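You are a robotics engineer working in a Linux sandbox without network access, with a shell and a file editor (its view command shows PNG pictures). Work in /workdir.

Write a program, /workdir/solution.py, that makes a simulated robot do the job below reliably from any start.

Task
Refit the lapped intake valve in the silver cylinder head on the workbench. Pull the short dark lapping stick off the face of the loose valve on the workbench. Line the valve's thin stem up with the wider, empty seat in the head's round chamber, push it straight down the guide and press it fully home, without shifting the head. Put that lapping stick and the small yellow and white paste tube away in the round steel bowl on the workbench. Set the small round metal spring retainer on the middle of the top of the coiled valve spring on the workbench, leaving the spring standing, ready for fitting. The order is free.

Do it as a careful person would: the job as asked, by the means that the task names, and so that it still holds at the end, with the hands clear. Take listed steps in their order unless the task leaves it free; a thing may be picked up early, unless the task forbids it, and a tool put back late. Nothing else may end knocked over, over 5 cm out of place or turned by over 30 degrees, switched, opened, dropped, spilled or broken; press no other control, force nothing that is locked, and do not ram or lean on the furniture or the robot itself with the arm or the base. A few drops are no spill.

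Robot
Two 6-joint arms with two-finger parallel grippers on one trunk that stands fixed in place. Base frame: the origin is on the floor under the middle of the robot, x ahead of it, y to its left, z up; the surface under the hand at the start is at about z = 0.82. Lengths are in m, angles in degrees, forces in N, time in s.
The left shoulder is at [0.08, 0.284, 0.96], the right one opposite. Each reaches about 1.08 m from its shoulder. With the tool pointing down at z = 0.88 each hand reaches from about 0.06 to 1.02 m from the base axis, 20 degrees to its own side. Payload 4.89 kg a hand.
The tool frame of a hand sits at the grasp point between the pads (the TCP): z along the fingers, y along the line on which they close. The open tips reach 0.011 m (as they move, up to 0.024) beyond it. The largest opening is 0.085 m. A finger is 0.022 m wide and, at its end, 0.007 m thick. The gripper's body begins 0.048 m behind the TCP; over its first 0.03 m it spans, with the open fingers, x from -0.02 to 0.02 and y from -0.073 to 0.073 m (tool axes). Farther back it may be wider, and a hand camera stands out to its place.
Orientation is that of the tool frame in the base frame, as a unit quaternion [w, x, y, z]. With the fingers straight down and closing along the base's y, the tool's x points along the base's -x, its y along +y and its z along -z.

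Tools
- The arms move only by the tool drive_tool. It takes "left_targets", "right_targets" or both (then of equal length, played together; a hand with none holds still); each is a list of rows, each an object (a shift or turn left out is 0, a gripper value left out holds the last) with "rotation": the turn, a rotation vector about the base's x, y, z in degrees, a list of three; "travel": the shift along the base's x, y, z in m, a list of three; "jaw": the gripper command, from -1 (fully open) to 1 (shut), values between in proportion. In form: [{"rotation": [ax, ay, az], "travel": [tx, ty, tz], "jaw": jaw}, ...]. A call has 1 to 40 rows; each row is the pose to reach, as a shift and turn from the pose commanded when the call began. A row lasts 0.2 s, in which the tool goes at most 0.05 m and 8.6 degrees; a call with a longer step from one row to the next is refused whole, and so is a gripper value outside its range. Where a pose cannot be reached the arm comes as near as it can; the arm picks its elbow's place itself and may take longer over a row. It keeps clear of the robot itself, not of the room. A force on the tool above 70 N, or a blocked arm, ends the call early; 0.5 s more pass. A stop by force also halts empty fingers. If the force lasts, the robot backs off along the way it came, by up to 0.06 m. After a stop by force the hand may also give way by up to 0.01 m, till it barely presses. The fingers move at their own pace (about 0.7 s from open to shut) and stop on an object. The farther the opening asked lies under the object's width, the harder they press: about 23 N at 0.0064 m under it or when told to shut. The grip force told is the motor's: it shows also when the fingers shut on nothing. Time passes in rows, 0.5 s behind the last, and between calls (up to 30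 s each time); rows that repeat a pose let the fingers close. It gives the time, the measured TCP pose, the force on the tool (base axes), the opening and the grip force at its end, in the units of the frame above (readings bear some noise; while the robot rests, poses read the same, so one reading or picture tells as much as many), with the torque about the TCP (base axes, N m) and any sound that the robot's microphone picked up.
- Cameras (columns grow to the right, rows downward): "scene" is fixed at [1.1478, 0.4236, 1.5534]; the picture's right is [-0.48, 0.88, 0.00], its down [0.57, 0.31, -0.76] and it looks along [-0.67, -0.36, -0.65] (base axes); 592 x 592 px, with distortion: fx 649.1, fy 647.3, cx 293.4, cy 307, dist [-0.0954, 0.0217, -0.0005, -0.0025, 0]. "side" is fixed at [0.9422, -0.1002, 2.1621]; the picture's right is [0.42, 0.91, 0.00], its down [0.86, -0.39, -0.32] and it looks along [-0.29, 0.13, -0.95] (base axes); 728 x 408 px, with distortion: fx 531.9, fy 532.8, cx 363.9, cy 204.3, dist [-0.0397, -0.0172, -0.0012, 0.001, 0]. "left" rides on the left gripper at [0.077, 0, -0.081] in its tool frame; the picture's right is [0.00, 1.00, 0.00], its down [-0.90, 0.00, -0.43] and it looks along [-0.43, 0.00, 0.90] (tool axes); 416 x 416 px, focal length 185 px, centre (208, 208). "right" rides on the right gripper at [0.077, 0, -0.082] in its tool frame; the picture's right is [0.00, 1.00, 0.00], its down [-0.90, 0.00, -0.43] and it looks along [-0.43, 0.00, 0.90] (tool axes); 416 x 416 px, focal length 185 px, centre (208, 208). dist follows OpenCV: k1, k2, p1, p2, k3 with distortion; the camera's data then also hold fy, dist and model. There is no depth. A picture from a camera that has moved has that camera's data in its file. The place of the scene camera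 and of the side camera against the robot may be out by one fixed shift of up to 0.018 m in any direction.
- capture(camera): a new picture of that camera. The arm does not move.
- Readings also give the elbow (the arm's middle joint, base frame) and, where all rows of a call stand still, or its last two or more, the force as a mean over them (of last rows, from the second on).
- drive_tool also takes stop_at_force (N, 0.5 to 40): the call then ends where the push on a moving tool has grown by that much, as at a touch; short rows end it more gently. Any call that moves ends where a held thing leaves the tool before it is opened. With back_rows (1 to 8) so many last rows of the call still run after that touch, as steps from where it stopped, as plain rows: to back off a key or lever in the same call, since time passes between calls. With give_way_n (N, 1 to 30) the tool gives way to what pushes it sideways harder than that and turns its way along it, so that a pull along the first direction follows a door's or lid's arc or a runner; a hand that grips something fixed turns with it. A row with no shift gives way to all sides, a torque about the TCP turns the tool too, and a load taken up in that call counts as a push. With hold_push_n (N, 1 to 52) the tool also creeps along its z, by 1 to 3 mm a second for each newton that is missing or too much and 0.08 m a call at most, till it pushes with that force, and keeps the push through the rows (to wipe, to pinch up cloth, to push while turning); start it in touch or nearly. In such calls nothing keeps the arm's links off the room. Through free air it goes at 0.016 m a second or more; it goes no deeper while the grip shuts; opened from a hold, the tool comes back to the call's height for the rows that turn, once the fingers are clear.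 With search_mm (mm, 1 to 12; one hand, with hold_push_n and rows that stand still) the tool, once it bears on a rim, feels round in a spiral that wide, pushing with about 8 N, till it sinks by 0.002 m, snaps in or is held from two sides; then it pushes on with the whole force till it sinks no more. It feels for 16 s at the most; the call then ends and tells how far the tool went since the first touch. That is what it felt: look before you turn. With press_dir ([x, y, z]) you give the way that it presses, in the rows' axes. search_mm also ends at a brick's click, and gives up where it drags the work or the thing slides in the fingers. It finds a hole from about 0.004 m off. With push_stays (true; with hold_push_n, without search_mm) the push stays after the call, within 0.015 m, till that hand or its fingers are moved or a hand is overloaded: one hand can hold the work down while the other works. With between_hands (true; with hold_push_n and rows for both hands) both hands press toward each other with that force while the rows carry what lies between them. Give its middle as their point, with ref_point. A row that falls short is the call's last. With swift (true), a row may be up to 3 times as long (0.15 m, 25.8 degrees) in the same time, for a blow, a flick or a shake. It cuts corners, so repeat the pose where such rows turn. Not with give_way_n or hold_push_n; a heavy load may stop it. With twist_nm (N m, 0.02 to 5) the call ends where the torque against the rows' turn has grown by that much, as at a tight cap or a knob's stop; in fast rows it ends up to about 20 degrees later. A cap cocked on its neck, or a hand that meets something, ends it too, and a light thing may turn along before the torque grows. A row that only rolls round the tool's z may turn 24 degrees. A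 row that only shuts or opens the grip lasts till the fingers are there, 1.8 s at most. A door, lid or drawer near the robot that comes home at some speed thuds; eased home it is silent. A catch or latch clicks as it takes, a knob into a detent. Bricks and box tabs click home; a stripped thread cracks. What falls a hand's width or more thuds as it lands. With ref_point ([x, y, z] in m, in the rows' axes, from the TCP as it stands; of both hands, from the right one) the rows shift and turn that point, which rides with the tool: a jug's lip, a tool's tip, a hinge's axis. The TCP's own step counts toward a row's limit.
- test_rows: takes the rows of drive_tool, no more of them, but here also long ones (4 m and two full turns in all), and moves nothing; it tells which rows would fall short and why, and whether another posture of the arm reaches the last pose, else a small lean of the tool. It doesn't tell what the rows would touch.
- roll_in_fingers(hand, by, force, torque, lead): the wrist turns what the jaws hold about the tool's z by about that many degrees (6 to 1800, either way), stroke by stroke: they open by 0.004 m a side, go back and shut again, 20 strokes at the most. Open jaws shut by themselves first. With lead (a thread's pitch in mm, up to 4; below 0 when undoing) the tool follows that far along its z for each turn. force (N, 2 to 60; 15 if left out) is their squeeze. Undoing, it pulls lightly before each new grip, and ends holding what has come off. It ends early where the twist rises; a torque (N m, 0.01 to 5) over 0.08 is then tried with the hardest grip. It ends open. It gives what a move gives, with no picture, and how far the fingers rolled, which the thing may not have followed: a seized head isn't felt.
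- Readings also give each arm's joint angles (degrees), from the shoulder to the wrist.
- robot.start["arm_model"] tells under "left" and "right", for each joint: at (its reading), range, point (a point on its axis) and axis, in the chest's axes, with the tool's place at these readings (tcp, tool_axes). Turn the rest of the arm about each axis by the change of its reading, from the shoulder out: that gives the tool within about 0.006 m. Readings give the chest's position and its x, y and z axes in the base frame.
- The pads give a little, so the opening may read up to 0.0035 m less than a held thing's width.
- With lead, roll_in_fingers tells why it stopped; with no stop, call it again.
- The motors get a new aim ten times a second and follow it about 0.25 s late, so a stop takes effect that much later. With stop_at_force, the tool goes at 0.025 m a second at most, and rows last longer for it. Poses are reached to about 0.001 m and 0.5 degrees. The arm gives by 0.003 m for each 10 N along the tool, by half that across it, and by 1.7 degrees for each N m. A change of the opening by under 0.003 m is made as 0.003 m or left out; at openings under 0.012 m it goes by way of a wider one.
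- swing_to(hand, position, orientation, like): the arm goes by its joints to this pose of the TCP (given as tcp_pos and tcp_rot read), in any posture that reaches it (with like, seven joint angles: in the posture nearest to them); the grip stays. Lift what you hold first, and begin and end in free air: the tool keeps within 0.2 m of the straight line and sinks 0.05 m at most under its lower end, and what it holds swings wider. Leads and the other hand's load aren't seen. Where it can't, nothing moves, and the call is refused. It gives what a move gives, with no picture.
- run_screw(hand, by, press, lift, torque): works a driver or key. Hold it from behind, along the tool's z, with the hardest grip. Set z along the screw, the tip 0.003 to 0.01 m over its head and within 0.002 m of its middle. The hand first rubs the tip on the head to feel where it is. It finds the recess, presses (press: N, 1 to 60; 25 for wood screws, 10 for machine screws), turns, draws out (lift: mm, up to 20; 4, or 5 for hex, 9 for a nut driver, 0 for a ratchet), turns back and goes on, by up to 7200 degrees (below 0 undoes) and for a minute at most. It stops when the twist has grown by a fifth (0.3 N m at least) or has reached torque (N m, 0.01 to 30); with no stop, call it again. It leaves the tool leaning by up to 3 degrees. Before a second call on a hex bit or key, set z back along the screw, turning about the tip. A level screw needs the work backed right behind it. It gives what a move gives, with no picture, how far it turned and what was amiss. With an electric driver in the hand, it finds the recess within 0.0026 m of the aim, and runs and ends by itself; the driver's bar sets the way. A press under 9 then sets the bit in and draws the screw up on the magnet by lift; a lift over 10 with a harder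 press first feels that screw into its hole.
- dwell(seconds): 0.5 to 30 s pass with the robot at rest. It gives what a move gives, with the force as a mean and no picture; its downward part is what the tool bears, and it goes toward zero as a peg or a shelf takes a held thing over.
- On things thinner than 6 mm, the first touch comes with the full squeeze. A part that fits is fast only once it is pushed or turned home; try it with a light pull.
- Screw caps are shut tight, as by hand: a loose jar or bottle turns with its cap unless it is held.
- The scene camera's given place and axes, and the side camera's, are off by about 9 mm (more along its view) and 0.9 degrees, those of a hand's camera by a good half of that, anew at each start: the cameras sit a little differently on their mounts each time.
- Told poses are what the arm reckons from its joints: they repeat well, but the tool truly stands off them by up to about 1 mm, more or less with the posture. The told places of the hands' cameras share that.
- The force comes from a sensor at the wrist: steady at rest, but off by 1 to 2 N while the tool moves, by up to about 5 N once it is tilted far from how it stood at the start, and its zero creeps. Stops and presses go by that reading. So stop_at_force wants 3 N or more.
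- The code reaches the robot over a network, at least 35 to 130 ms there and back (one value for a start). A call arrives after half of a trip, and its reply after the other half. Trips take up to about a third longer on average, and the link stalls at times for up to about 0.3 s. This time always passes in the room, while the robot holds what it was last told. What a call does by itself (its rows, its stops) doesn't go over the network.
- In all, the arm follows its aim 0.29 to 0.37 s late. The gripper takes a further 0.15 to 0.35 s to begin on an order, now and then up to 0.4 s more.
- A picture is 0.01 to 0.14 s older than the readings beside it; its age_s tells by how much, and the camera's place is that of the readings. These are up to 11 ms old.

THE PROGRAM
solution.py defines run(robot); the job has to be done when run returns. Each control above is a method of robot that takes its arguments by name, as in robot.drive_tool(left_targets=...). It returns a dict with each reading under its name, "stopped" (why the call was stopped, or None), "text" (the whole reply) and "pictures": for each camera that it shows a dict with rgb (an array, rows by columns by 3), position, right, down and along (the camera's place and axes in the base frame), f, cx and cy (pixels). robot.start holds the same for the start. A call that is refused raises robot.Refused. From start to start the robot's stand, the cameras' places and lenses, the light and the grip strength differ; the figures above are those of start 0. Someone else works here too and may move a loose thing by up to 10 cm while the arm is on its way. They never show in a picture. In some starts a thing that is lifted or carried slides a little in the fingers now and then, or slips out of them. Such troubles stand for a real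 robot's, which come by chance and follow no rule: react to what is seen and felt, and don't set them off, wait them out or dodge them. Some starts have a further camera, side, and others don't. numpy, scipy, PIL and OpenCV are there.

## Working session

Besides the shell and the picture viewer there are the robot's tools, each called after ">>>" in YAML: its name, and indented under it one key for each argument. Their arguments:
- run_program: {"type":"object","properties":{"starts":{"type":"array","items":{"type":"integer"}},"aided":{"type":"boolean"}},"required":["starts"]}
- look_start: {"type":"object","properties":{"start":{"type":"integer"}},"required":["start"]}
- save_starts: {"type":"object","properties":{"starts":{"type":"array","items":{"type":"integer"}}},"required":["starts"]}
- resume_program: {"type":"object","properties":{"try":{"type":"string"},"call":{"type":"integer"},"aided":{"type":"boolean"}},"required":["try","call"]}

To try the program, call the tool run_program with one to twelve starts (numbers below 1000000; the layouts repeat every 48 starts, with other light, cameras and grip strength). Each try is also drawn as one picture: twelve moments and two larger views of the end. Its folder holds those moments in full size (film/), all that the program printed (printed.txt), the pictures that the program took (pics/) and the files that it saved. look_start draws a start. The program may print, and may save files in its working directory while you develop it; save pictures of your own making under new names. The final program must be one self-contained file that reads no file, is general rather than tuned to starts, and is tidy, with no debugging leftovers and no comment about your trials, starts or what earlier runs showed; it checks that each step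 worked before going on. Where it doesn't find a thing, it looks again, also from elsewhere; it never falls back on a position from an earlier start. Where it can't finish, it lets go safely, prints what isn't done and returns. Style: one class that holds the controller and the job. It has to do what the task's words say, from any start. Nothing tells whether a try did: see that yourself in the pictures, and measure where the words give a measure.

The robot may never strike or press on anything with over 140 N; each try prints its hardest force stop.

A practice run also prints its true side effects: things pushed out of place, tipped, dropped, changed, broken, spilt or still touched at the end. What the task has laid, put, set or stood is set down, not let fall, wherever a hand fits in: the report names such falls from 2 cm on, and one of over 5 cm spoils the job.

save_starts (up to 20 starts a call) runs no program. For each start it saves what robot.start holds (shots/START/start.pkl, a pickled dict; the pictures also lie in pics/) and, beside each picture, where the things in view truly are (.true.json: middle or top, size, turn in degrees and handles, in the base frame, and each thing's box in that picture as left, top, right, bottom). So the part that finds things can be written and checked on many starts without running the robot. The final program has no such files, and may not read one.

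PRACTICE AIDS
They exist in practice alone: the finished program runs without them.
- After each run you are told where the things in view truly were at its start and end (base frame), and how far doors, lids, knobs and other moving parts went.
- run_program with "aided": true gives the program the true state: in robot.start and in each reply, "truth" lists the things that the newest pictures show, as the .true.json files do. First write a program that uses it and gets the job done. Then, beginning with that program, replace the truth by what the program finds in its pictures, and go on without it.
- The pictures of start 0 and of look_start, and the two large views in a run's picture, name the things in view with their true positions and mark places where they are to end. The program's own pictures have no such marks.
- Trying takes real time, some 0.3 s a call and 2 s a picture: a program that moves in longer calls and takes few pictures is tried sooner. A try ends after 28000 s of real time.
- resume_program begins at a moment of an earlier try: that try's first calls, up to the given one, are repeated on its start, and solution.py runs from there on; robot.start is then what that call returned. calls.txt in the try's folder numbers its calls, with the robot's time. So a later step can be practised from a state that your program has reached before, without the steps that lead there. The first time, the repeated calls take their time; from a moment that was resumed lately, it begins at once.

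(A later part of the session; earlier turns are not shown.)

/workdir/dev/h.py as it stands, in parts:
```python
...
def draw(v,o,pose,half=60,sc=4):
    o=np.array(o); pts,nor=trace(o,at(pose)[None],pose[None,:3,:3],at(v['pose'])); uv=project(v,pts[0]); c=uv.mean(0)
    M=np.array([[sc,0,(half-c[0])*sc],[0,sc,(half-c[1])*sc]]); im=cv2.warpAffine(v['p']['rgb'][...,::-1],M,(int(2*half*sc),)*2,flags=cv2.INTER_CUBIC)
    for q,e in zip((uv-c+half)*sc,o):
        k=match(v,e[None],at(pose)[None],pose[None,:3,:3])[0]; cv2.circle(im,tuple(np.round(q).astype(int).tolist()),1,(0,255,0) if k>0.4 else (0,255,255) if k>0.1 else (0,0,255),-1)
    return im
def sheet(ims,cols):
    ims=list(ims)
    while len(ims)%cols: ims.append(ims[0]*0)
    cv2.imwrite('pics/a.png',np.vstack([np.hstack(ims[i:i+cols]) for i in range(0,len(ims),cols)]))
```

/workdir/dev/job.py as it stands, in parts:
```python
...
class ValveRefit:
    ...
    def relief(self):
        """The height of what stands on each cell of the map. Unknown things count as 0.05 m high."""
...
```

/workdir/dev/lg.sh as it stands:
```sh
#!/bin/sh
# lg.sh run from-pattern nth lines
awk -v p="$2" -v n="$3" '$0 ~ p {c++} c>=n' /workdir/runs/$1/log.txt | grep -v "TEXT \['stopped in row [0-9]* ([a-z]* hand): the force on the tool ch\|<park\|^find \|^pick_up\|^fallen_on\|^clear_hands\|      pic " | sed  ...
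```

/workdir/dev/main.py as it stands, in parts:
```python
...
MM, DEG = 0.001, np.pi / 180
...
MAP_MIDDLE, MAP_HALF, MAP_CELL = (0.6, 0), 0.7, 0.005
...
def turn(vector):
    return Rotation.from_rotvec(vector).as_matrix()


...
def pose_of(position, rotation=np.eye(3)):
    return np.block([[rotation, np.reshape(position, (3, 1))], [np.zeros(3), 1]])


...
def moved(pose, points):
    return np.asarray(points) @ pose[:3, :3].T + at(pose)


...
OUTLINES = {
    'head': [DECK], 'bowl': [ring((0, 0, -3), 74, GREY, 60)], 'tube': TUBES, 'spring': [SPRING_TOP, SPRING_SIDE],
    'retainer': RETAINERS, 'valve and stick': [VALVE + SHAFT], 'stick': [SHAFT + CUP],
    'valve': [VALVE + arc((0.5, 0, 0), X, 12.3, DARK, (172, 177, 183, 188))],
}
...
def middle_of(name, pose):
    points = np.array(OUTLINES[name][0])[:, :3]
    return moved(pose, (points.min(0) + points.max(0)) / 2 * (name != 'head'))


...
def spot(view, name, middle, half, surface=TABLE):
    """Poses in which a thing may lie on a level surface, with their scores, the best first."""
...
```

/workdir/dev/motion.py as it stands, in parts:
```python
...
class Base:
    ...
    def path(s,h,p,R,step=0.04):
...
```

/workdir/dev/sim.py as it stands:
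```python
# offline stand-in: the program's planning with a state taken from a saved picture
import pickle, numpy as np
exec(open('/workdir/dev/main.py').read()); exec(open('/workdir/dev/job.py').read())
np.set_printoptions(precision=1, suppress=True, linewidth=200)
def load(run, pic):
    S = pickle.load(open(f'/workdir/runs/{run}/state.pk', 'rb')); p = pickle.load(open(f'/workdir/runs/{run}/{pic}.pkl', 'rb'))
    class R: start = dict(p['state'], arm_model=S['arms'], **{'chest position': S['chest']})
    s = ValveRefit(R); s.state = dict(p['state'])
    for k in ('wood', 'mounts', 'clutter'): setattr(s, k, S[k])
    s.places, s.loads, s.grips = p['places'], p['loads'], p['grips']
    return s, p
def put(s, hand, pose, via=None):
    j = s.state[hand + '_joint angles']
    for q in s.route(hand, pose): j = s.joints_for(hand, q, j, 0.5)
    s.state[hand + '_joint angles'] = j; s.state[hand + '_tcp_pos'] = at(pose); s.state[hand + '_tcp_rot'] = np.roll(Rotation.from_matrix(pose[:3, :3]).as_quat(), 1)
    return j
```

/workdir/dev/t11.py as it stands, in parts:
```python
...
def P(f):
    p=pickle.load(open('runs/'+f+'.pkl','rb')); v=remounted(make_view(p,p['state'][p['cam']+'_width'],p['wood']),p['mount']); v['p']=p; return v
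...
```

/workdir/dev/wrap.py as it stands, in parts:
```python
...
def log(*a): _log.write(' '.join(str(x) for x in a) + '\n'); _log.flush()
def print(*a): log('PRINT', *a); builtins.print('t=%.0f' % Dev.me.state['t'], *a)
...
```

```bash
cd /workdir; dev/lg.sh 015_start25 INJECT 3 60 | grep -v "spot ret\|look_down"
```

```text
INJECT [400.3 99.2 852. ] yaw 180
 #175 jaws left 40.8 -> 40.4 F [-0.1, -0.3, 0.3]
PRINT Trouble: injected drop of the retainer.
 #176 t=348 L [399.9 99.5 916.4] yaw 180 lean 0 F [0.3, -0.2, -0.7] w 40.4 back_off<attempt
set_retainer retainer
 MOVED spring retainer [0.45, 0.101, 0.823] -> [0.403, 0.101, 0.823] 39.0 180
 spot spring 49 0.95 [550.4 179.7 856. ] yaw 0 | 0.41 [557.9 194.8 856. ] yaw 0
 found spring [550.4 179.7 856. ] yaw 0
 -> False
 found retainer [403.3 100.7 822. ] yaw 0
take left retainer
 #189 t=370 L [403.6 100.9 886.9] yaw 0 lean 0 F [0.3, -0.1, 0.3] w 32.4 travel<take
 fit <genexpr> 0.12 d [ -4.9 -10.1 0. ] rot [ 0. 0. -0.1]
 fit <genexpr> 0.38 d [0.4 1.4 0. ] rot [ 0. 0. -0.4]
 fit <genexpr> 0.90 d [0.3 0.2 0. ] rot [ 0. 0. -0.]
 #192 t=375 L [403.2 100.5 847.1] yaw 0 lean 0 F [-0.1, -0.4, 0.6] w 32.4 take<g
 #193 jaws left 0.0 -> 19.6 F [0.1, -0.3, 0.5]
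turn_over left
lay_aside left
 #194 t=377 L [403.3 100.4 870.1] yaw -0 lean 0 F [0.0, 0.0, -0.3] w 19.6 travel<lay_aside
 #196 t=384 L [400. 100. 876.9] yaw 180 lean 0 F [-0.4, 0.0, -0.2] w 19.6 travel<lay_aside
 #197 t=387 L [400.1 99.9 847. ] yaw 180 lean 0 F [0.1, -0.3, 0.9] w 19.6 TOUCH lay_aside<g
 #198 jaws left 27.6 -> 27.6 F [-0.1, -0.2, 0.7]
 #199 t=390 L [399.7 100. 887.1] yaw 180 lean 0 F [-0.1, 0.0, 0.1] w 27.6 back_off<lay_aside
 found retainer [402.3 99.6 822. ] yaw 0
PRINT Trouble: a place is out of the left hand's reach.
 #204 t=400 L [477.4 100.2 944.9] yaw -0 lean 0 F [-0.4, 0.3, -0.4] w 27.6 back_off<attempt
set_retainer retainer
 spot spring 54 0.95 [550.7 179.7 856. ] yaw 0 | 0.37 [557.8 193.4 856. ] yaw 0
 found spring [550.7 179.7 856. ] yaw 0
 -> False
 found retainer [402.2 99.6 822. ] yaw 0
take left retainer
 #216 t=417 L [402.5 99.4 887.1] yaw -0 lean 0 F [0.3, 0.1, 0.3] w 31.6 travel<take
 fit <genexpr> 0.08 d [-1.1 -0.5 0. ] rot [ 0. 0. -0.1]
 fit <genexpr> 0.38 d [-0.5 0.4 0. ] rot [0. 0. 0.1]
 fit <genexpr> 0.57 d [0.4 0.1 0. ] rot [0. 0. 0.2]
 #219 t=422 L [401.9 99.8 846.4] yaw 0 lean 0 F [0.0, 0.1, 0.4] w 31.6 take<g
 #220 jaws left 0.0 -> 19.2 F [-0.3, 0.2, 0.7]
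turn_over left
lay_aside left
 #221 t=424 L [401.6 99.6 869.8] yaw 0 lean 0 F [-0.2, -0.2, 0.0] w 19.2 travel<lay_aside
 #223 t=431 L [400.7 100. 876.1] yaw -180 lean 0 F [-0.1, -0.5, 0.1] w 19.2 travel<lay_aside
 #224 t=434 L [400.4 99.9 846.4] yaw -180 lean 0 F [-0.1, -0.3, 1.0] w 19.2 TOUCH lay_aside<g
 #225 jaws left 27.2 -> 27.6 F [-0.2, -0.1, 0.8]
 #226 t=436 L [399.9 99.9 886.5] yaw -180 lean 0 F [0.0, -0.2, -0.3] w 27.6 back_off<lay_aside
```

```bash
cd /workdir; grep -n "INJECT\|PRINT" runs/015_start32/log.txt; dev/lg.sh 015_start32 "INJECT" 1 45
```

```text
101:PRINT Trouble: the valve and stick slipped out of the left hand.
127:PRINT Trouble: the valve and stick slipped out of the left hand.
130:PRINT Trouble: stopped in row 1 (left hand): the held thing left the tool; the commanded pose is now the measured one.
227:PRINT Trouble: the valve slipped out of the right hand.
294:INJECT [ 586.2 -118.2  993.7] yaw 52
296:PRINT Trouble: injected drop of the valve.
395:PRINT Trouble: the valve was not found.
489:PRINT Trouble: the valve was not found.
597:PRINT Trouble: the valve was not found.
704:PRINT Trouble: the valve was not found.
709:PRINT Not done: the valve is not home in the head.
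INJECT [ 586.2 -118.2 993.7] yaw 52
 #218 jaws right 44.5 -> 44.3 F [0.3, -0.8, -0.3]
PRINT Trouble: injected drop of the valve.
fit_valve valve
seated
 #220 t=504 R [ 700.1 -158. 1009.4] yaw -0 lean 0 F [0.3, -1.3, 0.2] w 44.3 travel<look_down
 MOVED intake valve [0.473, 0.039, 0.854] -> [0.503, -0.072, 0.828] -40.0 81
 spot head 51 1.10 [ 623.2 -158.2 910. ] yaw 15 | 0.37 [ 637.3 -165.9 910. ] yaw -73
 found head [ 623.2 -158.2 910. ] yaw 15
 fit seated 0.19 d [-4. -2.9 0. ] rot [0. 0. 0.]
 -> False
hand_over
 #223 t=508 R [ 700. -158.2 1010.3] yaw 0 lean 0 F [0.4, -1.2, -0.6] w 44.3 travel<look_down
 fit spot_on_head 0.28 d [0.6 0.3 0. ] rot [ 0. -1.9 -2.6]
 fit spot_on_head 0.23 d [ 0. 0. -0.] rot [-0. -2.5 -0.6]
 fit spot_on_head 0.15 d [0.4 0.8 0.9] rot [-0. -9.4 2.6]
 fit spot_on_head 0.10 d [0.9 0.1 0.2] rot [0. 3.6 0.8]
 fit spot_on_head 0.12 d [-1.2 -1.2 1.1] rot [0. 1.2 1.8]
 -> False
 #227 t=518 L [641.8 -25. 924.3] yaw 0 lean 0 F [1.4, 0.4, 0.2] w 30.1 travel<look_down
 spot valve 53 0.58 [522.2 -43.6 832.3] yaw -125 | 0.44 [ 665.7 -104.9 833.1] yaw -162
 #230 t=522 L [569.6 -32.4 925. ] yaw 30 lean 0 F [0.8, 0.2, -0.6] w 30.1 travel<look_down
 spot valve 54 0.60 [521.6 -44.2 832.3] yaw -125 | 0.41 [531.4 -30.1 832.4] yaw -125
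 #233 t=525 L [569.9 -32.8 963.5] yaw 30 lean 0 F [0.9, 0.2, -0.2] w 30.1 travel<look_down
 #234 t=527 L [ 662.8 -118.4 1040.6] yaw 0 lean 0 F [0.4, 0.6, -0.1] w 30.1 travel<look_down
 spot valve 55 0.72 [521.2 -44.5 832.1] yaw -125 | 0.41 [667.6 -0.8 832.5] yaw 87
 #237 t=531 L [568.6 -32.9 962.7] yaw 30 lean 0 F [0.9, -0.2, 0.2] w 30.1 travel<look_down
 #238 t=532 L [568.6 -33.9 924.8] yaw 30 lean 0 F [1.2, 0.4, 0.2] w 30.1 travel<look_down
 spot valve 56 0.60 [521.5 -44.3 832.4] yaw -125 | 0.40 [530.6 -30.7 832.2] yaw -124
 #241 t=536 L [746.4 32.6 925.6] yaw -0 lean 0 F [0.6, 0.7, -0.4] w 30.1 travel<look_down
 spot valve 57 0.39 [670.7 -30.9 832.1] yaw 90 | 0.38 [671.7 61.5 833.4] yaw -91
 #245 t=546 R [626.9 -79.6 991.1] yaw -0 lean 0 F [0.1, -1.6, 0.2] w 44.3 travel<look_down
 spot valve 58 0.72 [520.9 -45.8 832.1] yaw -125 | 0.45 [650.1 -57.5 832.7] yaw -72
 #249 t=556 L [568.5 -35.1 924.5] yaw 30 lean 0 F [0.8, 0.2, 0.5] w 30.1 travel<look_down
 spot valve 59 0.62 [521.4 -44.4 832.2] yaw -125 | 0.40 [531. -30.4 832.3] yaw -125
 #252 t=559 L [568.4 -34.7 933.9] yaw 30 lean 0 F [0.5, 0.2, -0.1] w 30.1 travel<look_down
 #253 t=561 L [747.3 -5.3 932.8] yaw -0 lean 0 F [1.5, 0.2, -0.2] w 30.1 travel<look_down
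 #254 t=562 L [746.9 -4.4 925.4] yaw -0 lean 0 F [0.8, 0.2, 0.4] w 30.1 travel<look_down
 spot valve 60 0.38 [ 663.4 -107.3 832.1] yaw -75 | 0.33 [ 686. -139.6 832.3] yaw 143
 #257 t=565 L [746.7 -4.3 932.8] yaw 0 lean 0 F [1.4, 0.4, -0.7] w 30.1 travel<look_down
 #258 t=566 L [744.8 34.9 932.5] yaw 0 lean 0 F [1.5, 0.2, 0.1] w 30.1 travel<look_down
 #259 t=567 L [745. 33.3 925.5] yaw 0 lean 0 F [1.1, 0.0, 0.4] w 30.1 travel<look_down
 spot valve 61 0.36 [670.8 76.2 832.9] yaw -90 | 0.35 [671.7 61.8 833.4] yaw -91
 #263 t=578 R [ 816.7 -81.8 1060.4] yaw -0 lean 0 F [0.6, -0.6, -0.4] w 44.3 travel<look_down
 #267 t=590 L [759.8 -88.5 932.3] yaw 90 lean 0 F [1.0, 0.4, -0.8] w 30.1 travel<look_down
```

```bash
cd /workdir; grep -n "INJECT\|PRINT\|MOVED lapp" runs/015_start20/log.txt runs/015_start33/log.txt runs/015_start35/log.txt runs/015_start34/log.txt | cut -c1-170; cat dev/h.py dev/t11.py dev/mont.py
```

```text
runs/015_start20/log.txt:107:      MOVED lapping stick [0.648, 0.026, 0.829] -> [0.594, 0.114, 0.853] -100.0 90
runs/015_start20/log.txt:118:INJECT [732.2  41.6 903.6] yaw -163
runs/015_start20/log.txt:120:PRINT Trouble: injected drop of the stick.
runs/015_start20/log.txt:129:      MOVED lapping stick [0.594, 0.114, 0.853] -> [0.758, 0.046, 0.828] 113.0 92
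runs/015_start20/log.txt:148:PRINT Trouble: a place is out of the right hand's reach.
runs/015_start20/log.txt:215:PRINT Trouble: a place is out of the right hand's reach.
runs/015_start20/log.txt:241:PRINT Trouble: a place is out of the right hand's reach.
runs/015_start20/log.txt:267:PRINT Trouble: a place is out of the right hand's reach.
runs/015_start20/log.txt:293:PRINT Trouble: a place is out of the right hand's reach.
runs/015_start20/log.txt:298:PRINT Not done: the stick is not in the bowl.
runs/015_start33/log.txt:107:      MOVED lapping stick [0.648, 0.026, 0.829] -> [0.533, 0.095, 0.852] -100.0 91
runs/015_start33/log.txt:118:INJECT [704.   39.1 903.4] yaw -165
runs/015_start33/log.txt:120:PRINT Trouble: injected drop of the stick.
runs/015_start33/log.txt:132:      MOVED lapping stick [0.533, 0.095, 0.852] -> [0.723, 0.063, 0.828] 95.0 92
runs/015_start33/log.txt:149:PRINT Trouble: the right hand cannot get at the stick.
runs/015_start33/log.txt:181:PRINT Trouble: the right hand cannot get at the stick.
runs/015_start33/log.txt:204:PRINT Trouble: the right hand cannot get at the stick.
runs/015_start33/log.txt:227:PRINT Trouble: the right hand cannot get at the stick.
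runs/015_start33/log.txt:250:PRINT Trouble: the right hand cannot get at the stick.
runs/015_start33/log.txt:256:PRINT Not done: the stick is not in the bowl.
runs/015_start35/log.txt:108:      MOVED lapping stick [0.648, 0.026, 0.829] -> [0.592, 0.113, 0.853] -100.0 90
runs/015_start35/log.txt:119:INJECT [723.4  46.7 902.6] yaw -165
runs/015_start35/log.txt:121:PRINT Trouble: injected drop of the stick.
runs/015_start35/log.txt:130:      MOVED lapping stick [0.592, 0.113, 0.853] -> [0.702, 0.057, 0.828] -81.0 92
runs/015_start35/log.txt:263:PRINT Trouble: the stick was not found.
runs/015_start35/log.txt:269:PRINT Trouble: the valve slipped out of the left hand.
runs/015_start35/log.txt:274:PRINT Trouble: stopped in row 1 (left hand): the held thing left the tool; the commanded pose is now the measured one.
runs/015_start35/log.txt:313:PRINT Trouble: the stick has been moved.
runs/015_start35/log.txt:342:PRINT Trouble: the stick has been moved.
runs/015_start35/log.txt:394:PRINT Trouble: the stick has been moved.
runs/015_start35/log.txt:400:PRINT Not done: the stick is not in the bowl.
runs/015_start34/log.txt:104:INJECT [830.1 -77.7 902.8] yaw -155
runs/015_start34/log.txt:106:PRINT Trouble: injected drop of the tube.
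runs/015_start34/log.txt:141:INJECT [838.8 -83.2 902.7] yaw 143
runs/015_start34/log.txt:143:PRINT Trouble: injected drop of the tube.
runs/015_start34/log.txt:176:PRINT Trouble: the right hand cannot get at the tube.
runs/015_start34/log.txt:208:INJECT [794.6 -83.7 900.4] yaw 155
runs/015_start34/log.txt:210:PRINT Trouble: injected drop of the tube.
runs/015_start34/log.txt:245:PRINT Trouble: the right hand fell short of its goal.
runs/015_start34/log.txt:248:PRINT Trouble: the right hand fell short of its goal.
runs/015_start34/log.txt:253:PRINT Trouble: the tube slipped out of the right hand.
runs/015_start34/log.txt:258:PRINT Not done: the paste tube is not in the bowl.
import sys,glob,time,pickle,os
exec(open('dev/main.py').read())
np.set_printoptions(precision=1,suppress=True,linewidth=200)
C=pickle.load(open('dev/cal.pkl','rb')); DS=sorted(glob.glob('runs/009*')+glob.glob('runs/010*')); _w={}
def load(d,n): return pickle.load(open(f'{d}/{n}.pkl','rb'))
def has(d,n): return os.path.exists(f'{d}/{n}.pkl')
def V(d,n):
    p=load(d,n); h=p['cam']; dd='runs/010_start9' if d.startswith('runs/011') else d
    if 'wood' in p: v=remounted(make_view(p,p['state'][h+'_width'],p['wood']),p['mount'])
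    else:
        if (dd,h) not in _w: _w[dd,h]=np.median(np.concatenate([load(dd,f'cal_{h}_{i}')['rgb'][20:200,100:316].reshape(-1,3) for i in range(4)]),0)
        v=remounted(make_view(p,p['state'][h+'_width'],_w[dd,h]),C[dd,h][:6])
    v['p']=p; return v
def truth(v,name):
    T=v['p']['truth']; c=lambda n:np.array(T[n].get('centre',T[n].get('top')))
    if name in('valve and stick','valve','stick'):
        a=unit(c('intake valve')-c('lapping stick')); return pose_along(c('intake valve')-a*0.034,a,Z)
    if name=='tube': return pose_along(c('valve paste tube'),c('tube cap')-c('valve paste tube'),Z)
    if name=='head': return pose_of(c('cylinder head')+[0.009,0.011,0.045],turn(Z*15*DEG))
    if name=='bowl': return pose_of(c('steel wash bowl')+Z*0.03)
    if name=='retainer': return pose_of(c('spring retainer')-Z*0.001)
    return pose_of(c('valve spring')+Z*0.018)
def tool(v,h):
    s=v['p']['state']; return pose_of(s[h+'_tcp_pos'],Rotation.from_quat(np.roll(s[h+'_tcp_rot'],-1)).as_matrix())
def draw(v,o,pose,half=60,sc=4):
    o=np.array(o); pts,nor=trace(o,at(pose)[None],pose[None,:3,:3],at(v['pose'])); uv=project(v,pts[0]); c=uv.mean(0)
    M=np.array([[sc,0,(half-c[0])*sc],[0,sc,(half-c[1])*sc]]); im=cv2.warpAffine(v['p']['rgb'][...,::-1],M,(int(2*half*sc),)*2,flags=cv2.INTER_CUBIC)
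    for q,e in zip((uv-c+half)*sc,o):
        k=match(v,e[None],at(pose)[None],pose[None,:3,:3])[0]; cv2.circle(im,tuple(np.round(q).astype(int).tolist()),1,(0,255,0) if k>0.4 else (0,255,255) if k>0.1 else (0,0,255),-1)
    return im
def sheet(ims,cols):
    ims=list(ims)
    while len(ims)%cols: ims.append(ims[0]*0)
    cv2.imwrite('pics/a.png',np.vstack([np.hstack(ims[i:i+cols]) for i in range(0,len(ims),cols)]))
exec(open('dev/h.py').read())
def P(f):
    p=pickle.load(open('runs/'+f+'.pkl','rb')); v=remounted(make_view(p,p['state'][p['cam']+'_width'],p['wood']),p['mount']); v['p']=p; return v
if __name__=='__main__':
  for f in('012_start6/022','012_start2/022','012_start6/027','012_start2/027','012_start4/027','012_start8/029','012_start6/120','012_start2/092','012_start8/092'):
    v=P(f); b=v['p']['truth']['steel wash bowl']['centre']
    print(f,[(n,['%.2f %s'%(s,(middle_of(n,p)-b)[:2]*1e3) for p,s in spot(v,n,b,0.06,TABLE+0.003)[:2]]) for n in('tube','stick')])
  for k in list(range(9,21))+[24]:
    v=P('012_start6/%03d'%k); print(k,['%.2f'%s for p,s in spot(v,'tube',at(v['pose']),0.17)[:3]],end=' ')
import sys,pickle,cv2,numpy as np
# usage: mont.py dir scale cols names...
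d=sys.argv[1]; sc=float(sys.argv[2]); cols=int(sys.argv[3]); ims=[]
for n in sys.argv[4:]:
    crop=None
    if ':' in n: n,c=n.split(':'); crop=[int(v) for v in c.split(',')]
    im=pickle.load(open(f'{d}/{n}.pkl','rb'))['rgb'][...,::-1].copy()
    if crop: im=im[crop[1]:crop[3],crop[0]:crop[2]]
    im=cv2.resize(im,None,fx=sc,fy=sc,interpolation=cv2.INTER_CUBIC)
    cv2.putText(im,n,(5,15),0,0.5,(0,255,255),1); ims.append(im)
H=max(i.shape[0] for i in ims); W=max(i.shape[1] for i in ims)
ims=[cv2.copyMakeBorder(i,0,H-i.shape[0],0,W-i.shape[1],0) for i in ims]
while len(ims)%cols: ims.append(ims[0]*0)
cv2.imwrite('pics/a.png',np.vstack([np.hstack(ims[i:i+cols]) for i in range(0,len(ims),cols)]))
```

View /workdir/start0/pics/000_side.png

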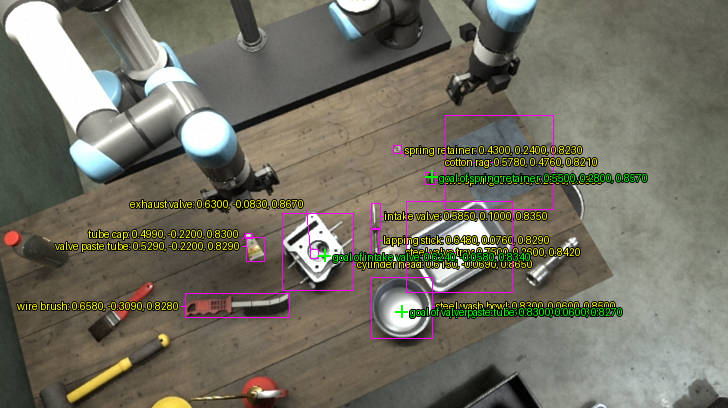

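```bash
cd /workdir; sed -n 118,182p runs/015_start33/log.txt | cut -c1-170 | sed 's/ e \[[^]]*\]//; s/  */ /g'; sed -n 128,150p runs/015_start20/log.txt | cut -c1-170 | sed 's/ e \[[^]]*\]//; s/  */ /g'
```

```text
INJECT [704. 39.1 903.4] yaw -165
 #98 jaws right 27.8 -> 28.5 F [-0.7, 0.5, 0.9]
PRINT Trouble: injected drop of the stick.
clear_hands
 #99 t=264 R [740.3 49. 960.6] yaw 15 lean 1 F [-0.6, 0.3, 0.5] w 28.5 back_off<attempt
 #100 t=265 R [740. 49. 964.2] yaw 15 lean 1 F [-0.4, 0.0, 0.3] w 28.5 travel<park
 #101 t=269 R [ 399.7 -499.8 1149.5] yaw 0 lean 0 F [-0.8, 0.6, 0.4] w 28.5 travel<park
put_away stick
pick_up stick right
fallen_on_head stick
 -> False
find stick right
 #102 t=274 R [804.2 9.7 963.4] yaw -30 lean 1 F [-0.7, 0.0, 1.0] w 28.5 travel<look_down
 #103 t=275 R [803.1 8.9 925.7] yaw -30 lean 0 F [-0.4, 0.2, 0.8] w 28.5 travel<look_down
 MOVED lapping stick [0.533, 0.095, 0.852] -> [0.723, 0.063, 0.828] 95.0 92
 pic 027 right
 spot stick 27 0.78 [689.7 61.5 829. ] yaw -176 | 0.46 [771.3 96.4 828.9] yaw -171
 #106 t=278 R [803.5 9. 933.4] yaw -30 lean 0 F [-0.4, 0.3, -0.1] w 28.5 travel<look_down
 #107 t=279 R [799.8 63.9 933.7] yaw -0 lean 0 F [-0.9, -0.7, 1.3] w 28.5 travel<look_down
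 #108 t=280 R [800.4 64.1 924. ] yaw 0 lean 0 F [-0.4, 0.1, 0.5] w 28.5 travel<look_down
 pic 028 right
 spot stick 28 0.80 [689.7 61.3 829. ] yaw -176 | 0.47 [750. 65.2 829.3] yaw 4
 found stick [689.7 61.3 829. ] yaw -176
fetch_out right stick
 #111 t=283 R [800.6 64. 934.8] yaw -0 lean 0 F [0.0, 0.2, 0.3] w 28.5 travel<fetch_out
 #113 t=290 R [739. 64.5 935.1] yaw -176 lean 15 F [0.1, -0.3, -0.5] w 28.5 travel<fetch_out
 #114 t=292 R [738.8 64.3 885.3] yaw -176 lean 15 F [-0.8, 0.4, 0.5] w 28.5 travel<fetch_out
 TEXT ['stopped in row 3 (right hand): the force on the tool changed by as much as was asked; the commanded pose now l']
 #115 t=293 R [739.9 64.9 884. ] yaw -176 lean 15 F [-0.4, 0.0, 0.6] w 28.5 TOUCH fetch_out<g
 #116 t=294 R [739.2 64.5 884.8] yaw -176 lean 15 F [-0.4, 0.3, -0.3] w 28.5 back_off<fetch_out
 #117 t=295 R [739. 64.4 885.7] yaw -177 lean 15 F [-0.3, 0.1, -0.4] w 28.5 fetch_out<g
PRINT Trouble: the right hand cannot get at the stick.
clear_hands
 #118 t=296 R [728.2 63.3 923.9] yaw -176 lean 15 F [-0.2, 0.1, -0.6] w 28.5 back_off<attempt
 #119 t=297 R [728.1 63.6 967.2] yaw -176 lean 15 F [-0.3, 0.3, -0.7] w 28.5 travel<park
 #121 t=304 R [ 400.6 -499.9 1150.5] yaw -0 lean 0 F [-0.7, 0.5, 0.2] w 28.5 travel<park
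lay_aside left
 #122 t=305 L [473.8 115.1 871. ] yaw -9 lean 45 F [-0.9, 1.3, -1.5] w 4.8 travel<lay_aside
 #123 t=307 L [450.6 120.2 872.2] yaw 0 lean 10 F [0.1, 0.5, -0.4] w 4.8 travel<lay_aside
 TEXT ['stopped in row 11 (left hand): the force on the tool changed by as much as was asked; the commanded pose now l']
 #124 t=310 L [450.7 119.7 845.8] yaw 0 lean 10 F [0.1, 0.2, 0.0] w 4.8 TOUCH lay_aside<g
 #125 jaws left 12.8 -> 12.9 F [-0.6, 0.7, 0.4]
 #126 t=312 L [444.4 120.4 885.4] yaw 0 lean 10 F [0.1, 0.2, -0.8] w 12.9 back_off<lay_aside
 #127 t=315 L [ 399. 498.9 1149.2] yaw -0 lean 0 F [-0.4, -0.2, -0.5] w 12.9 travel<park
put_away stick
pick_up stick right
fallen_on_head stick
 -> False
find stick right
 #128 t=321 R [800.2 62.9 963.5] yaw 0 lean 0 F [-0.3, 0.1, 0.5] w 28.5 travel<look_down
 #129 t=323 R [800.6 63.9 924.3] yaw 0 lean 0 F [-0.6, 0.1, 0.7] w 28.5 travel<look_down
 MOVED intake valve [0.467, 0.107, 0.853] -> [0.447, 0.12, 0.827] -53.0 82
 pic 029 right
 spot stick 29 0.82 [689.8 61.5 829. ] yaw -177 | 0.46 [739. 111.2 829. ] yaw -175
 found stick [689.8 61.5 829. ] yaw -177
fetch_out right stick
 #132 t=326 R [800.5 64.2 934.2] yaw 0 lean 0 F [-0.7, 0.3, 0.3] w 28.5 travel<fetch_out
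 #133 t=327 R [739.7 64.1 934.7] yaw 3 lean 15 F [-0.3, 0.2, -0.1] w 28.5 travel<fetch_out
 #134 t=328 R [738.5 64.8 885.9] yaw 3 lean 15 F [-0.6, -0.5, 0.4] w 28.5 travel<fetch_out
 TEXT ['stopped in row 3 (right hand): the force on the tool changed by as much as was asked; the commanded pose now l']
 #135 t=330 R [740. 65.2 883.8] yaw 3 lean 15 F [-1.0, 0.0, 0.4] w 28.5 TOUCH fetch_out<g
 #136 t=331 R [738.6 64.9 885. ] yaw 3 lean 15 F [-0.5, 0.2, -0.2] w 28.5 back_off<fetch_out
 #137 t=331 R [738.9 63.8 886. ] yaw 3 lean 15 F [-0.4, 0.1, -0.8] w 28.5 fetch_out<g
PRINT Trouble: the right hand cannot get at the stick.
clear_hands
 #102 t=268 R [829.8 -68.4 980.1] yaw -90 lean 0 F [0.2, -0.8, -0.2] w 27.3 travel<look_down
 MOVED lapping stick [0.594, 0.114, 0.853] -> [0.758, 0.046, 0.828] 113.0 92
 pic 027 right
 spot bowl 27 0.56 [830.4 11.1 880. ] yaw 0
 found bowl [830.4 11.1 880. ] yaw 0
 spot stick 27 0.39 [857.2 -46.4 832. ] yaw 4 | 0.38 [792.4 -40.9 832. ] yaw 168
 -> False
pick_up stick right
fallen_on_head stick
 -> False
find stick right
 #105 t=273 R [752.4 45.6 933.9] yaw 0 lean 0 F [0.8, 0.3, -0.1] w 27.3 travel<look_down
 #106 t=274 R [751.6 44.4 925. ] yaw -0 lean 0 F [-0.2, 0.3, -0.3] w 27.3 travel<look_down
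 pic 028 right
 spot stick 28 0.51 [732. 92.4 828.7] yaw -172 | 0.49 [714. 89.7 829. ] yaw -170
 #109 t=277 R [751.5 44.4 933.4] yaw -0 lean 0 F [0.9, -0.1, -0.1] w 27.3 travel<look_down
 #110 t=280 R [804.6 31.4 933. ] yaw -60 lean 0 F [-0.1, 0.2, -0.6] w 27.3 travel<look_down
 #111 t=281 R [803.5 30.9 925.3] yaw -60 lean 0 F [-0.1, 0.7, -0.1] w 27.3 travel<look_down
 pic 029 right
 spot stick 29 0.49 [834. 84.8 829. ] yaw 27 | 0.47 [780.1 57.7 828.9] yaw -154
PRINT Trouble: a place is out of the right hand's reach.
clear_hands
 #114 t=284 R [803.2 31. 964.9] yaw -60 lean 0 F [0.7, 0.1, -1.0] w 27.3 back_off<attempt
```

```bash
cd /workdir; python3 - <<'E'
import pickle,cv2,numpy as np
L=[('015_start33','027'),('015_start33','028'),('015_start20','028'),('015_start20','029'),('015_start20','027'),('015_start35','028')]
ims=[]
for r,n in L:
    p=pickle.load(open(f'runs/{r}/{n}.pkl','rb')); im=cv2.resize(p['rgb'][:300,40:376,::-1],None,fx=1.5,fy=1.5,interpolation=cv2.INTER_CUBIC); cv2.putText(im,r+n,(5,15),0,0.5,(0,255,255),1); ims.append(im)
cv2.imwrite('pics/a.png',np.vstack([np.hstack(ims[:3]),np.hstack(ims[3:])]))
p=pickle.load(open('runs/015_start33/028.pkl','rb'))
for k,t in p['truth'].items(): print(k,{a:b for a,b in t.items() if a not in('name','box')})
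E
```

```text
intake valve {'centre': [0.467, 0.107, 0.853], 'size': [0.025, 0.025, 0.068], 'yaw': -101.0, 'tilt': 91, 'foot_top_z': [0.835, 0.87]}
intake valve guide {'top': [0.624, -0.108, 0.834], 'size': [0.006, 0.006], 'yaw': 15.0}
lapping stick {'centre': [0.723, 0.063, 0.828], 'size': [0.018, 0.018, 0.066], 'yaw': 95.0, 'tilt': 92, 'foot_top_z': [0.814, 0.842]}
steel wash bowl {'centre': [0.83, 0.01, 0.85], 'size': [0.146, 0.142, 0.06], 'yaw': -90.0, 'tilt': 0, 'foot_top_z': [0.82, 0.88]}
valve paste tube {'centre': [0.529, -0.27, 0.829], 'size': [0.019, 0.039, 0.062], 'yaw': 10.0, 'tilt': 87, 'foot_top_z': [0.818, 0.84]}
spring retainer {'centre': [0.43, 0.19, 0.823], 'size': [0.019, 0.019, 0.007], 'yaw': -90.0, 'tilt': 0, 'foot_top_z': [0.82, 0.827]}
valve spring {'centre': [0.55, 0.23, 0.838], 'size': [0.022, 0.022, 0.036], 'yaw': -90.0, 'tilt': 0, 'foot_top_z': [0.82, 0.856]}
cotton rag {'centre': [0.578, 0.426, 0.821], 'corners': [[0.689, 0.318, 0.821], [0.685, 0.538, 0.822], [0.47, 0.532, 0.822], [0.471, 0.317, 0.822]], 'top_z': 0.831, 'own_corners': [[0.47, 0.532, 0.822], [0.471, 0.317, 0.822], [0.689, 0.318, 0.821], [0.685, 0.538, 0.822]], 'lies_open': 0.98}
exhaust valve {'centre': [0.63, -0.133, 0.867], 'size': [0.021, 0.021, 0.068], 'yaw': 15.0, 'tilt': 0, 'foot_top_z': [0.833, 0.901]}
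cylinder head {'centre': [0.615, -0.119, 0.865], 'size': [0.152, 0.175, 0.09], 'yaw': 15.0, 'tilt': 0, 'foot_top_z': [0.82, 0.91]}
tube cap {'centre': [0.499, -0.27, 0.83], 'size': [0.015, 0.014, 0.009], 'yaw': 10.0, 'tilt': 87, 'foot_top_z': [0.822, 0.838]}
steel valve tray {'centre': [0.75, 0.21, 0.842], 'size': [0.24, 0.16, 0.045], 'yaw': -84.0, 'tilt': 0, 'foot_top_z': [0.82, 0.865]}
wire brush {'centre': [0.658, -0.359, 0.828], 'size': [0.259, 0.052, 0.017], 'yaw': -110.0, 'tilt': 0, 'foot_top_z': [0.82, 0.837]}
torch {'centre': [0.88, 0.42, 0.842], 'size': [0.167, 0.044, 0.044], 'yaw': -75.0, 'tilt': 0, 'foot_top_z': [0.82, 0.864], 'handles': [[0.873, 0.442, 0.838]]}
paint brush {'centre': [0.55, -0.63, 0.827], 'size': [0.187, 0.043, 0.014], 'yaw': -70.0, 'tilt': 0, 'foot_top_z': [0.82, 0.834], 'handles': [[0.531, -0.579, 0.826]]}
oil can {'centre': [0.87, -0.4, 0.913], 'size': [0.186, 0.078, 0.186], 'yaw': 70.0, 'tilt': 0, 'foot_top_z': [0.82, 1.006], 'handles': [[0.901, -0.315, 0.88]]}
labelled petrol bottle {'centre': [0.35, -0.75, 0.921], 'size': [0.062, 0.059, 0.202], 'yaw': -90.0, 'tilt': 0, 'foot_top_z': [0.82, 1.022]}
funnel {'centre': [0.85, -0.61, 0.882], 'size': [0.135, 0.115, 0.125], 'yaw': -90.0, 'tilt': 0, 'foot_top_z': [0.82, 0.945]}
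```

View /workdir/pics/a.png

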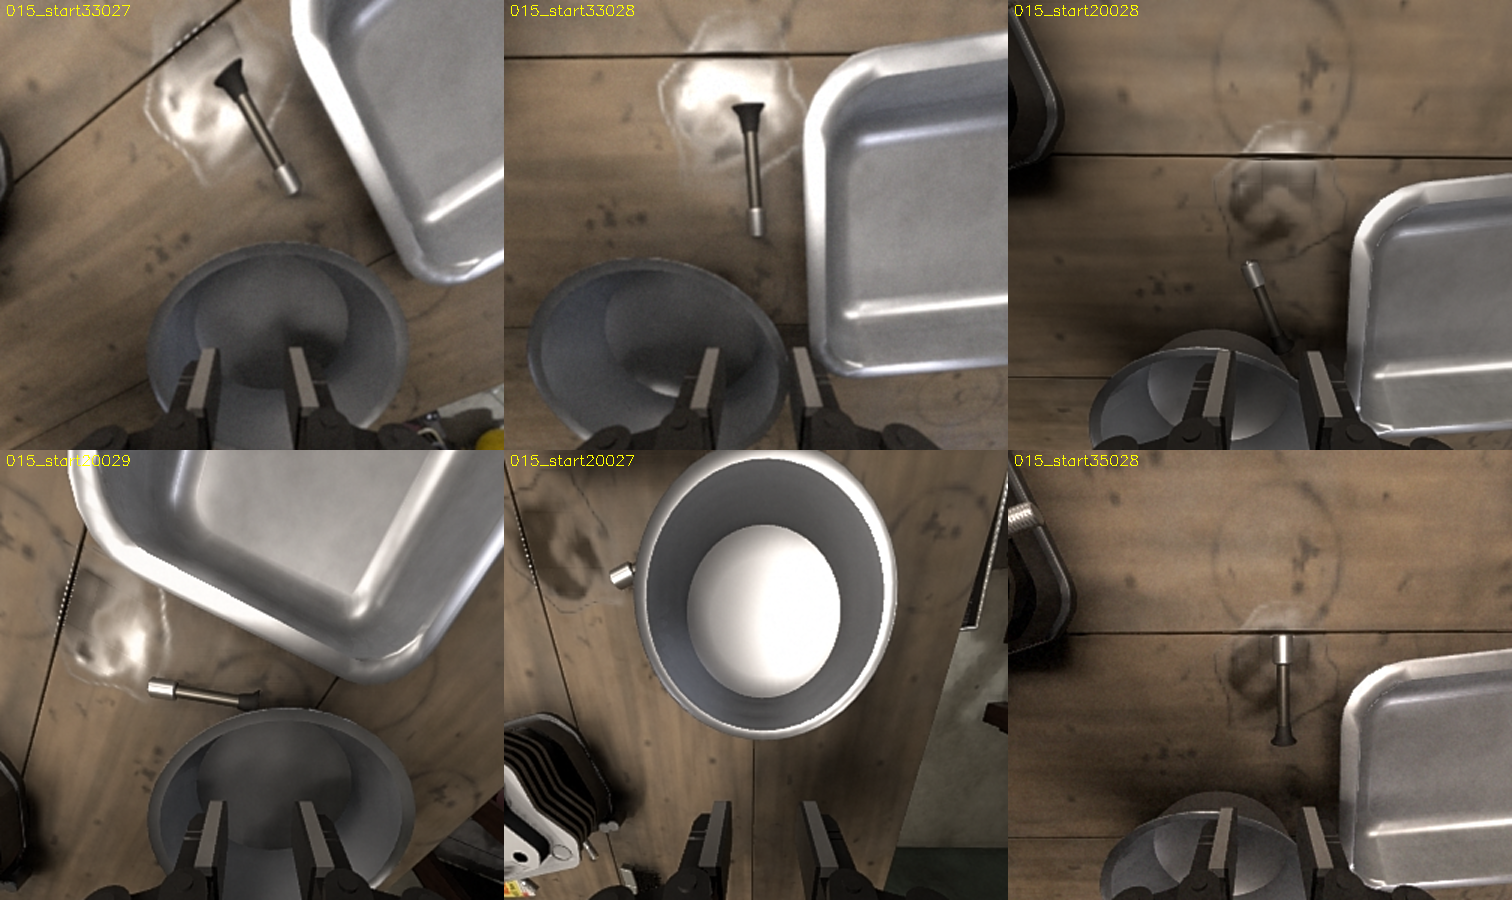

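```bash
cd /workdir; cat > /tmp/a.py <<'E'
exec(open('/workdir/dev/sim.py').read())
ims=[]
for r,n in (('015_start33','029'),('015_start20','029'),('015_start34','030')):
    s,p=load(r,n); rel=s.relief()
    im=np.dstack([s.clutter*255,rel/0.09*255,rel/0.09*255]).astype(np.uint8)
    sc=4; im=cv2.resize(im,None,fx=sc,fy=sc,interpolation=cv2.INTER_NEAREST)
    def px(q): i,j=(np.array(q[:2])-s.cells[0,0,:2])/MAP_CELL*sc+sc/2; return int(j),int(i)
    t=p['truth']['steel valve tray']; T=pose_of(t['centre'],turn(Z*t['yaw']*DEG))
    cv2.polylines(im,[np.array([px(moved(T,(a*.12,b*.08,0))) for a,b in((1,1),(1,-1),(-1,-1),(-1,1))])],True,(0,0,255),1)
    cv2.circle(im,px(p['truth']['lapping stick']['centre']),3,(255,255,255),-1)
    ims.append(im[int(70*sc):int(220*sc),int(60*sc):int(220*sc)])
cv2.imwrite('/workdir/pics/a.png',np.hstack(ims))
E
python3 /tmp/a.py
```

```text
(no output)
```

View /workdir/pics/a.png

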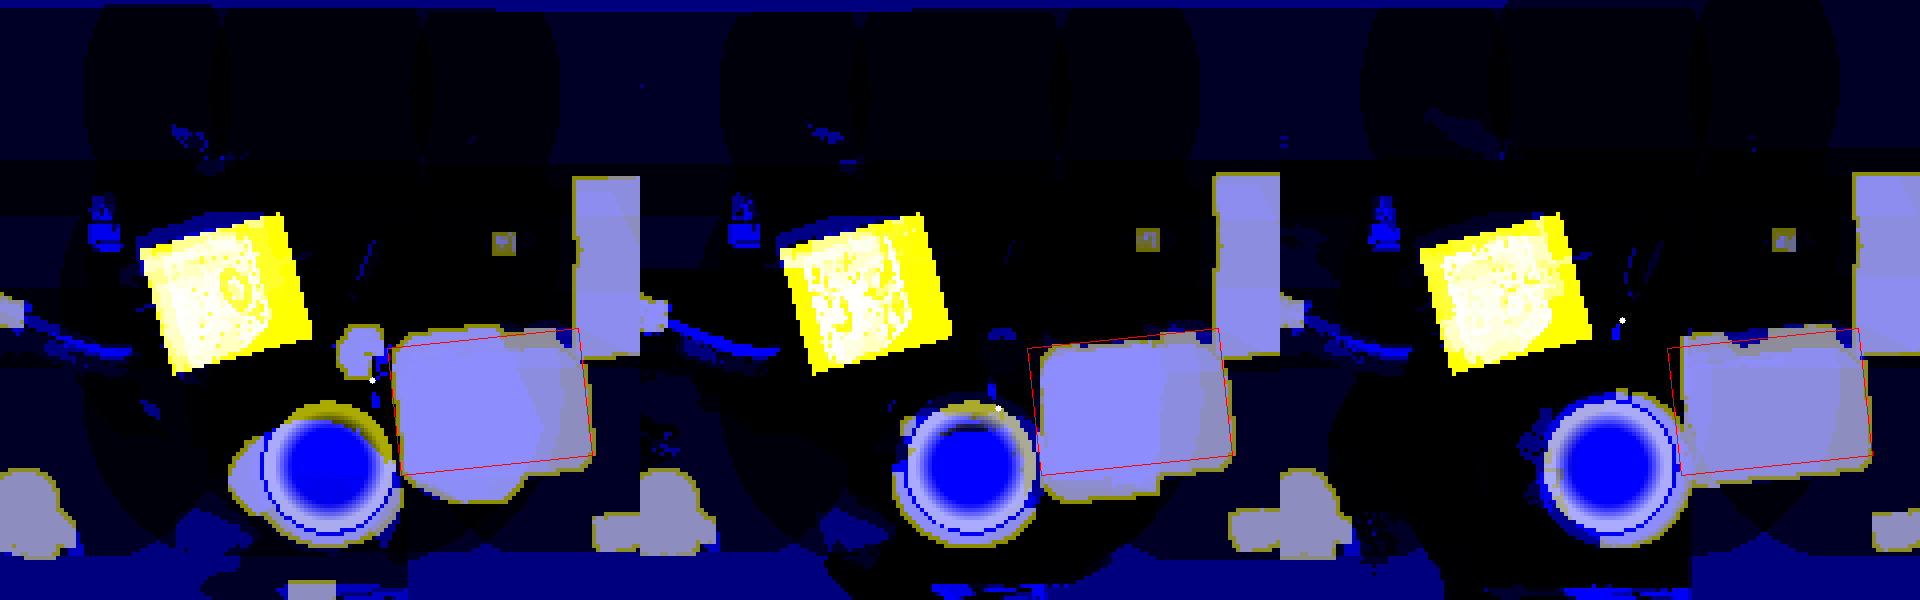

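```bash
cd /workdir; cat > dev/t20.py <<'E'
exec(open('dev/t11.py').read().split("if __name__")[0])
import re
out=[]
for d in sorted(glob.glob('runs/01[2345]_*')):
    if not os.path.exists(d+'/log.txt'): continue
    for m in re.finditer(r'spot (stick|valve) (\d+) (.*)', open(d+'/log.txt').read()):
        f='%s/%03d'%(d[5:],int(m[2]))
        if not os.path.exists('runs/'+f+'.pkl'): continue
        p=pickle.load(open('runs/'+f+'.pkl','rb')); t=p['truth'].get('lapping stick' if m[1]=='stick' else 'intake valve')
        if t is None: continue
        c=np.array(t['centre']); dist=np.linalg.norm(c[:2]-p['position'][:2])
        out.append((f,m[1],tuple(c),t['yaw'],t['tilt'],dist,p['position'][2],m[3][:4]))
pickle.dump(out,open('dev/lone.pkl','wb'))
from collections import defaultdict
g=defaultdict(list)
for o in out: g[o[0].split('/')[0],o[1],tuple(np.round(o[2],2))].append(o)
for k,v in g.items():
    near=[o for o in v if o[5]<0.1]
    if k[2][2]<0.835 and np.hypot(k[2][0]-.83,0)>0.03: print(k[0],k[1],[float(x) for x in k[2]],len(v),' '.join('%s:%s'%(o[0][-3:],o[7]) for o in near[:8]))
E
python3 dev/t20.py
```

```text
012_start4 valve [0.54, -0.02, 0.83] 2 118:0.69
012_start4 valve [0.54, -0.03, 0.83] 2 121:0.72 122:0.71
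012_start4 valve [0.51, 0.02, 0.83] 1 124:0.66
012_start8 stick [0.68, -0.0, 0.83] 2 088:0.70 089:0.69
014_start31 valve [0.55, 0.01, 0.83] 2 036:0.78 037:0.72
014_start31 valve [0.49, 0.06, 0.83] 1 039:0.69
015_start20 stick [0.76, 0.05, 0.83] 23 027:0.39 028:0.51 029:0.49 030:0.39 032:0.49 034:0.53 035:0.58 040:0.53
015_start21 valve [0.41, -0.16, 0.83] 1 038:0.66
015_start21 valve [0.55, 0.14, 0.83] 1 049:0.70
015_start32 valve [0.48, -0.04, 0.83] 2 043:0.72
015_start32 valve [0.5, -0.07, 0.83] 72 053:0.58 054:0.60 055:0.72 056:0.60 058:0.72 059:0.62 068:0.61 069:0.67
015_start33 stick [0.72, 0.06, 0.83] 6 027:0.78 028:0.80 029:0.82 030:0.83 031:0.80 032:0.79
015_start35 stick [0.7, 0.06, 0.83] 47 028:0.56 030:0.56 031:0.50 032:0.51 037:0.41 041:0.93 042:0.47 043:0.92
015_start36 valve [0.4, -0.17, 0.83] 1 038:0.69
015_start36 valve [0.41, -0.2, 0.83] 2 049:0.65 060:0.66
```

```bash
cd /workdir; cat > dev/t21.py <<'E'
exec(open('dev/t11.py').read().split("if __name__")[0])
L=pickle.load(open('dev/lone.pkl','rb'))
def tp(o):
    # true pose of stick / valve from centre, yaw
    c=np.array(o[2]); a=(o[3]+90)*DEG
    return c,a
ims=[]
for f,name in [('015_start35/028','stick'),('015_start35/030','stick'),('015_start35/031','stick'),('015_start35/032','stick'),('015_start35/041','stick'),('015_start20/028','stick'),('015_start20/029','stick'),('015_start33/028','stick'),('012_start8/088','stick'),('015_start32/053','valve'),('015_start32/054','valve'),('015_start36/049','valve')]:
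    v=P(f); c=np.array(v['p']['truth']['lapping stick' if name=='stick' else 'intake valve']['centre'])
    r=spot(v,name,c,0.05); r=[(p,s) for p,s in r if np.linalg.norm((middle_of(name,p)-c)[:2])<0.012] or r
    print(f,'%.2f'%r[0][1],(middle_of(name,r[0][0])-c)*1e3)
    ims.append(draw(v,OUTLINES[name][0],r[0][0],45,4))
sheet(ims,4)
E
python3 dev/t21.py
```

```text
015_start35/028 0.71 [ 0.3  0.3 -0.8]
015_start35/030 0.56 [-2.5  4.  -0.9]
015_start35/031 0.50 [-1.3  5.2 -0.9]
015_start35/032 0.57 [ 0.6 -0.4 -0.8]
015_start35/041 0.93 [-0.3 -0.2 -0.8]
015_start20/028 0.51 [ 7.6 51.4 -1. ]
015_start20/029 0.45 [-5.   4.4 -0.9]
015_start33/028 0.80 [ 0.5  0.5 -0.8]
012_start8/088 0.70 [-0.4 -0.4 -0.9]
015_start32/053 0.58 [-0.1  0.6 -1. ]
015_start32/054 0.60 [-0.6 -0.1 -1.2]
015_start36/049 0.65 [-1.9  0.1 -1.2]
```

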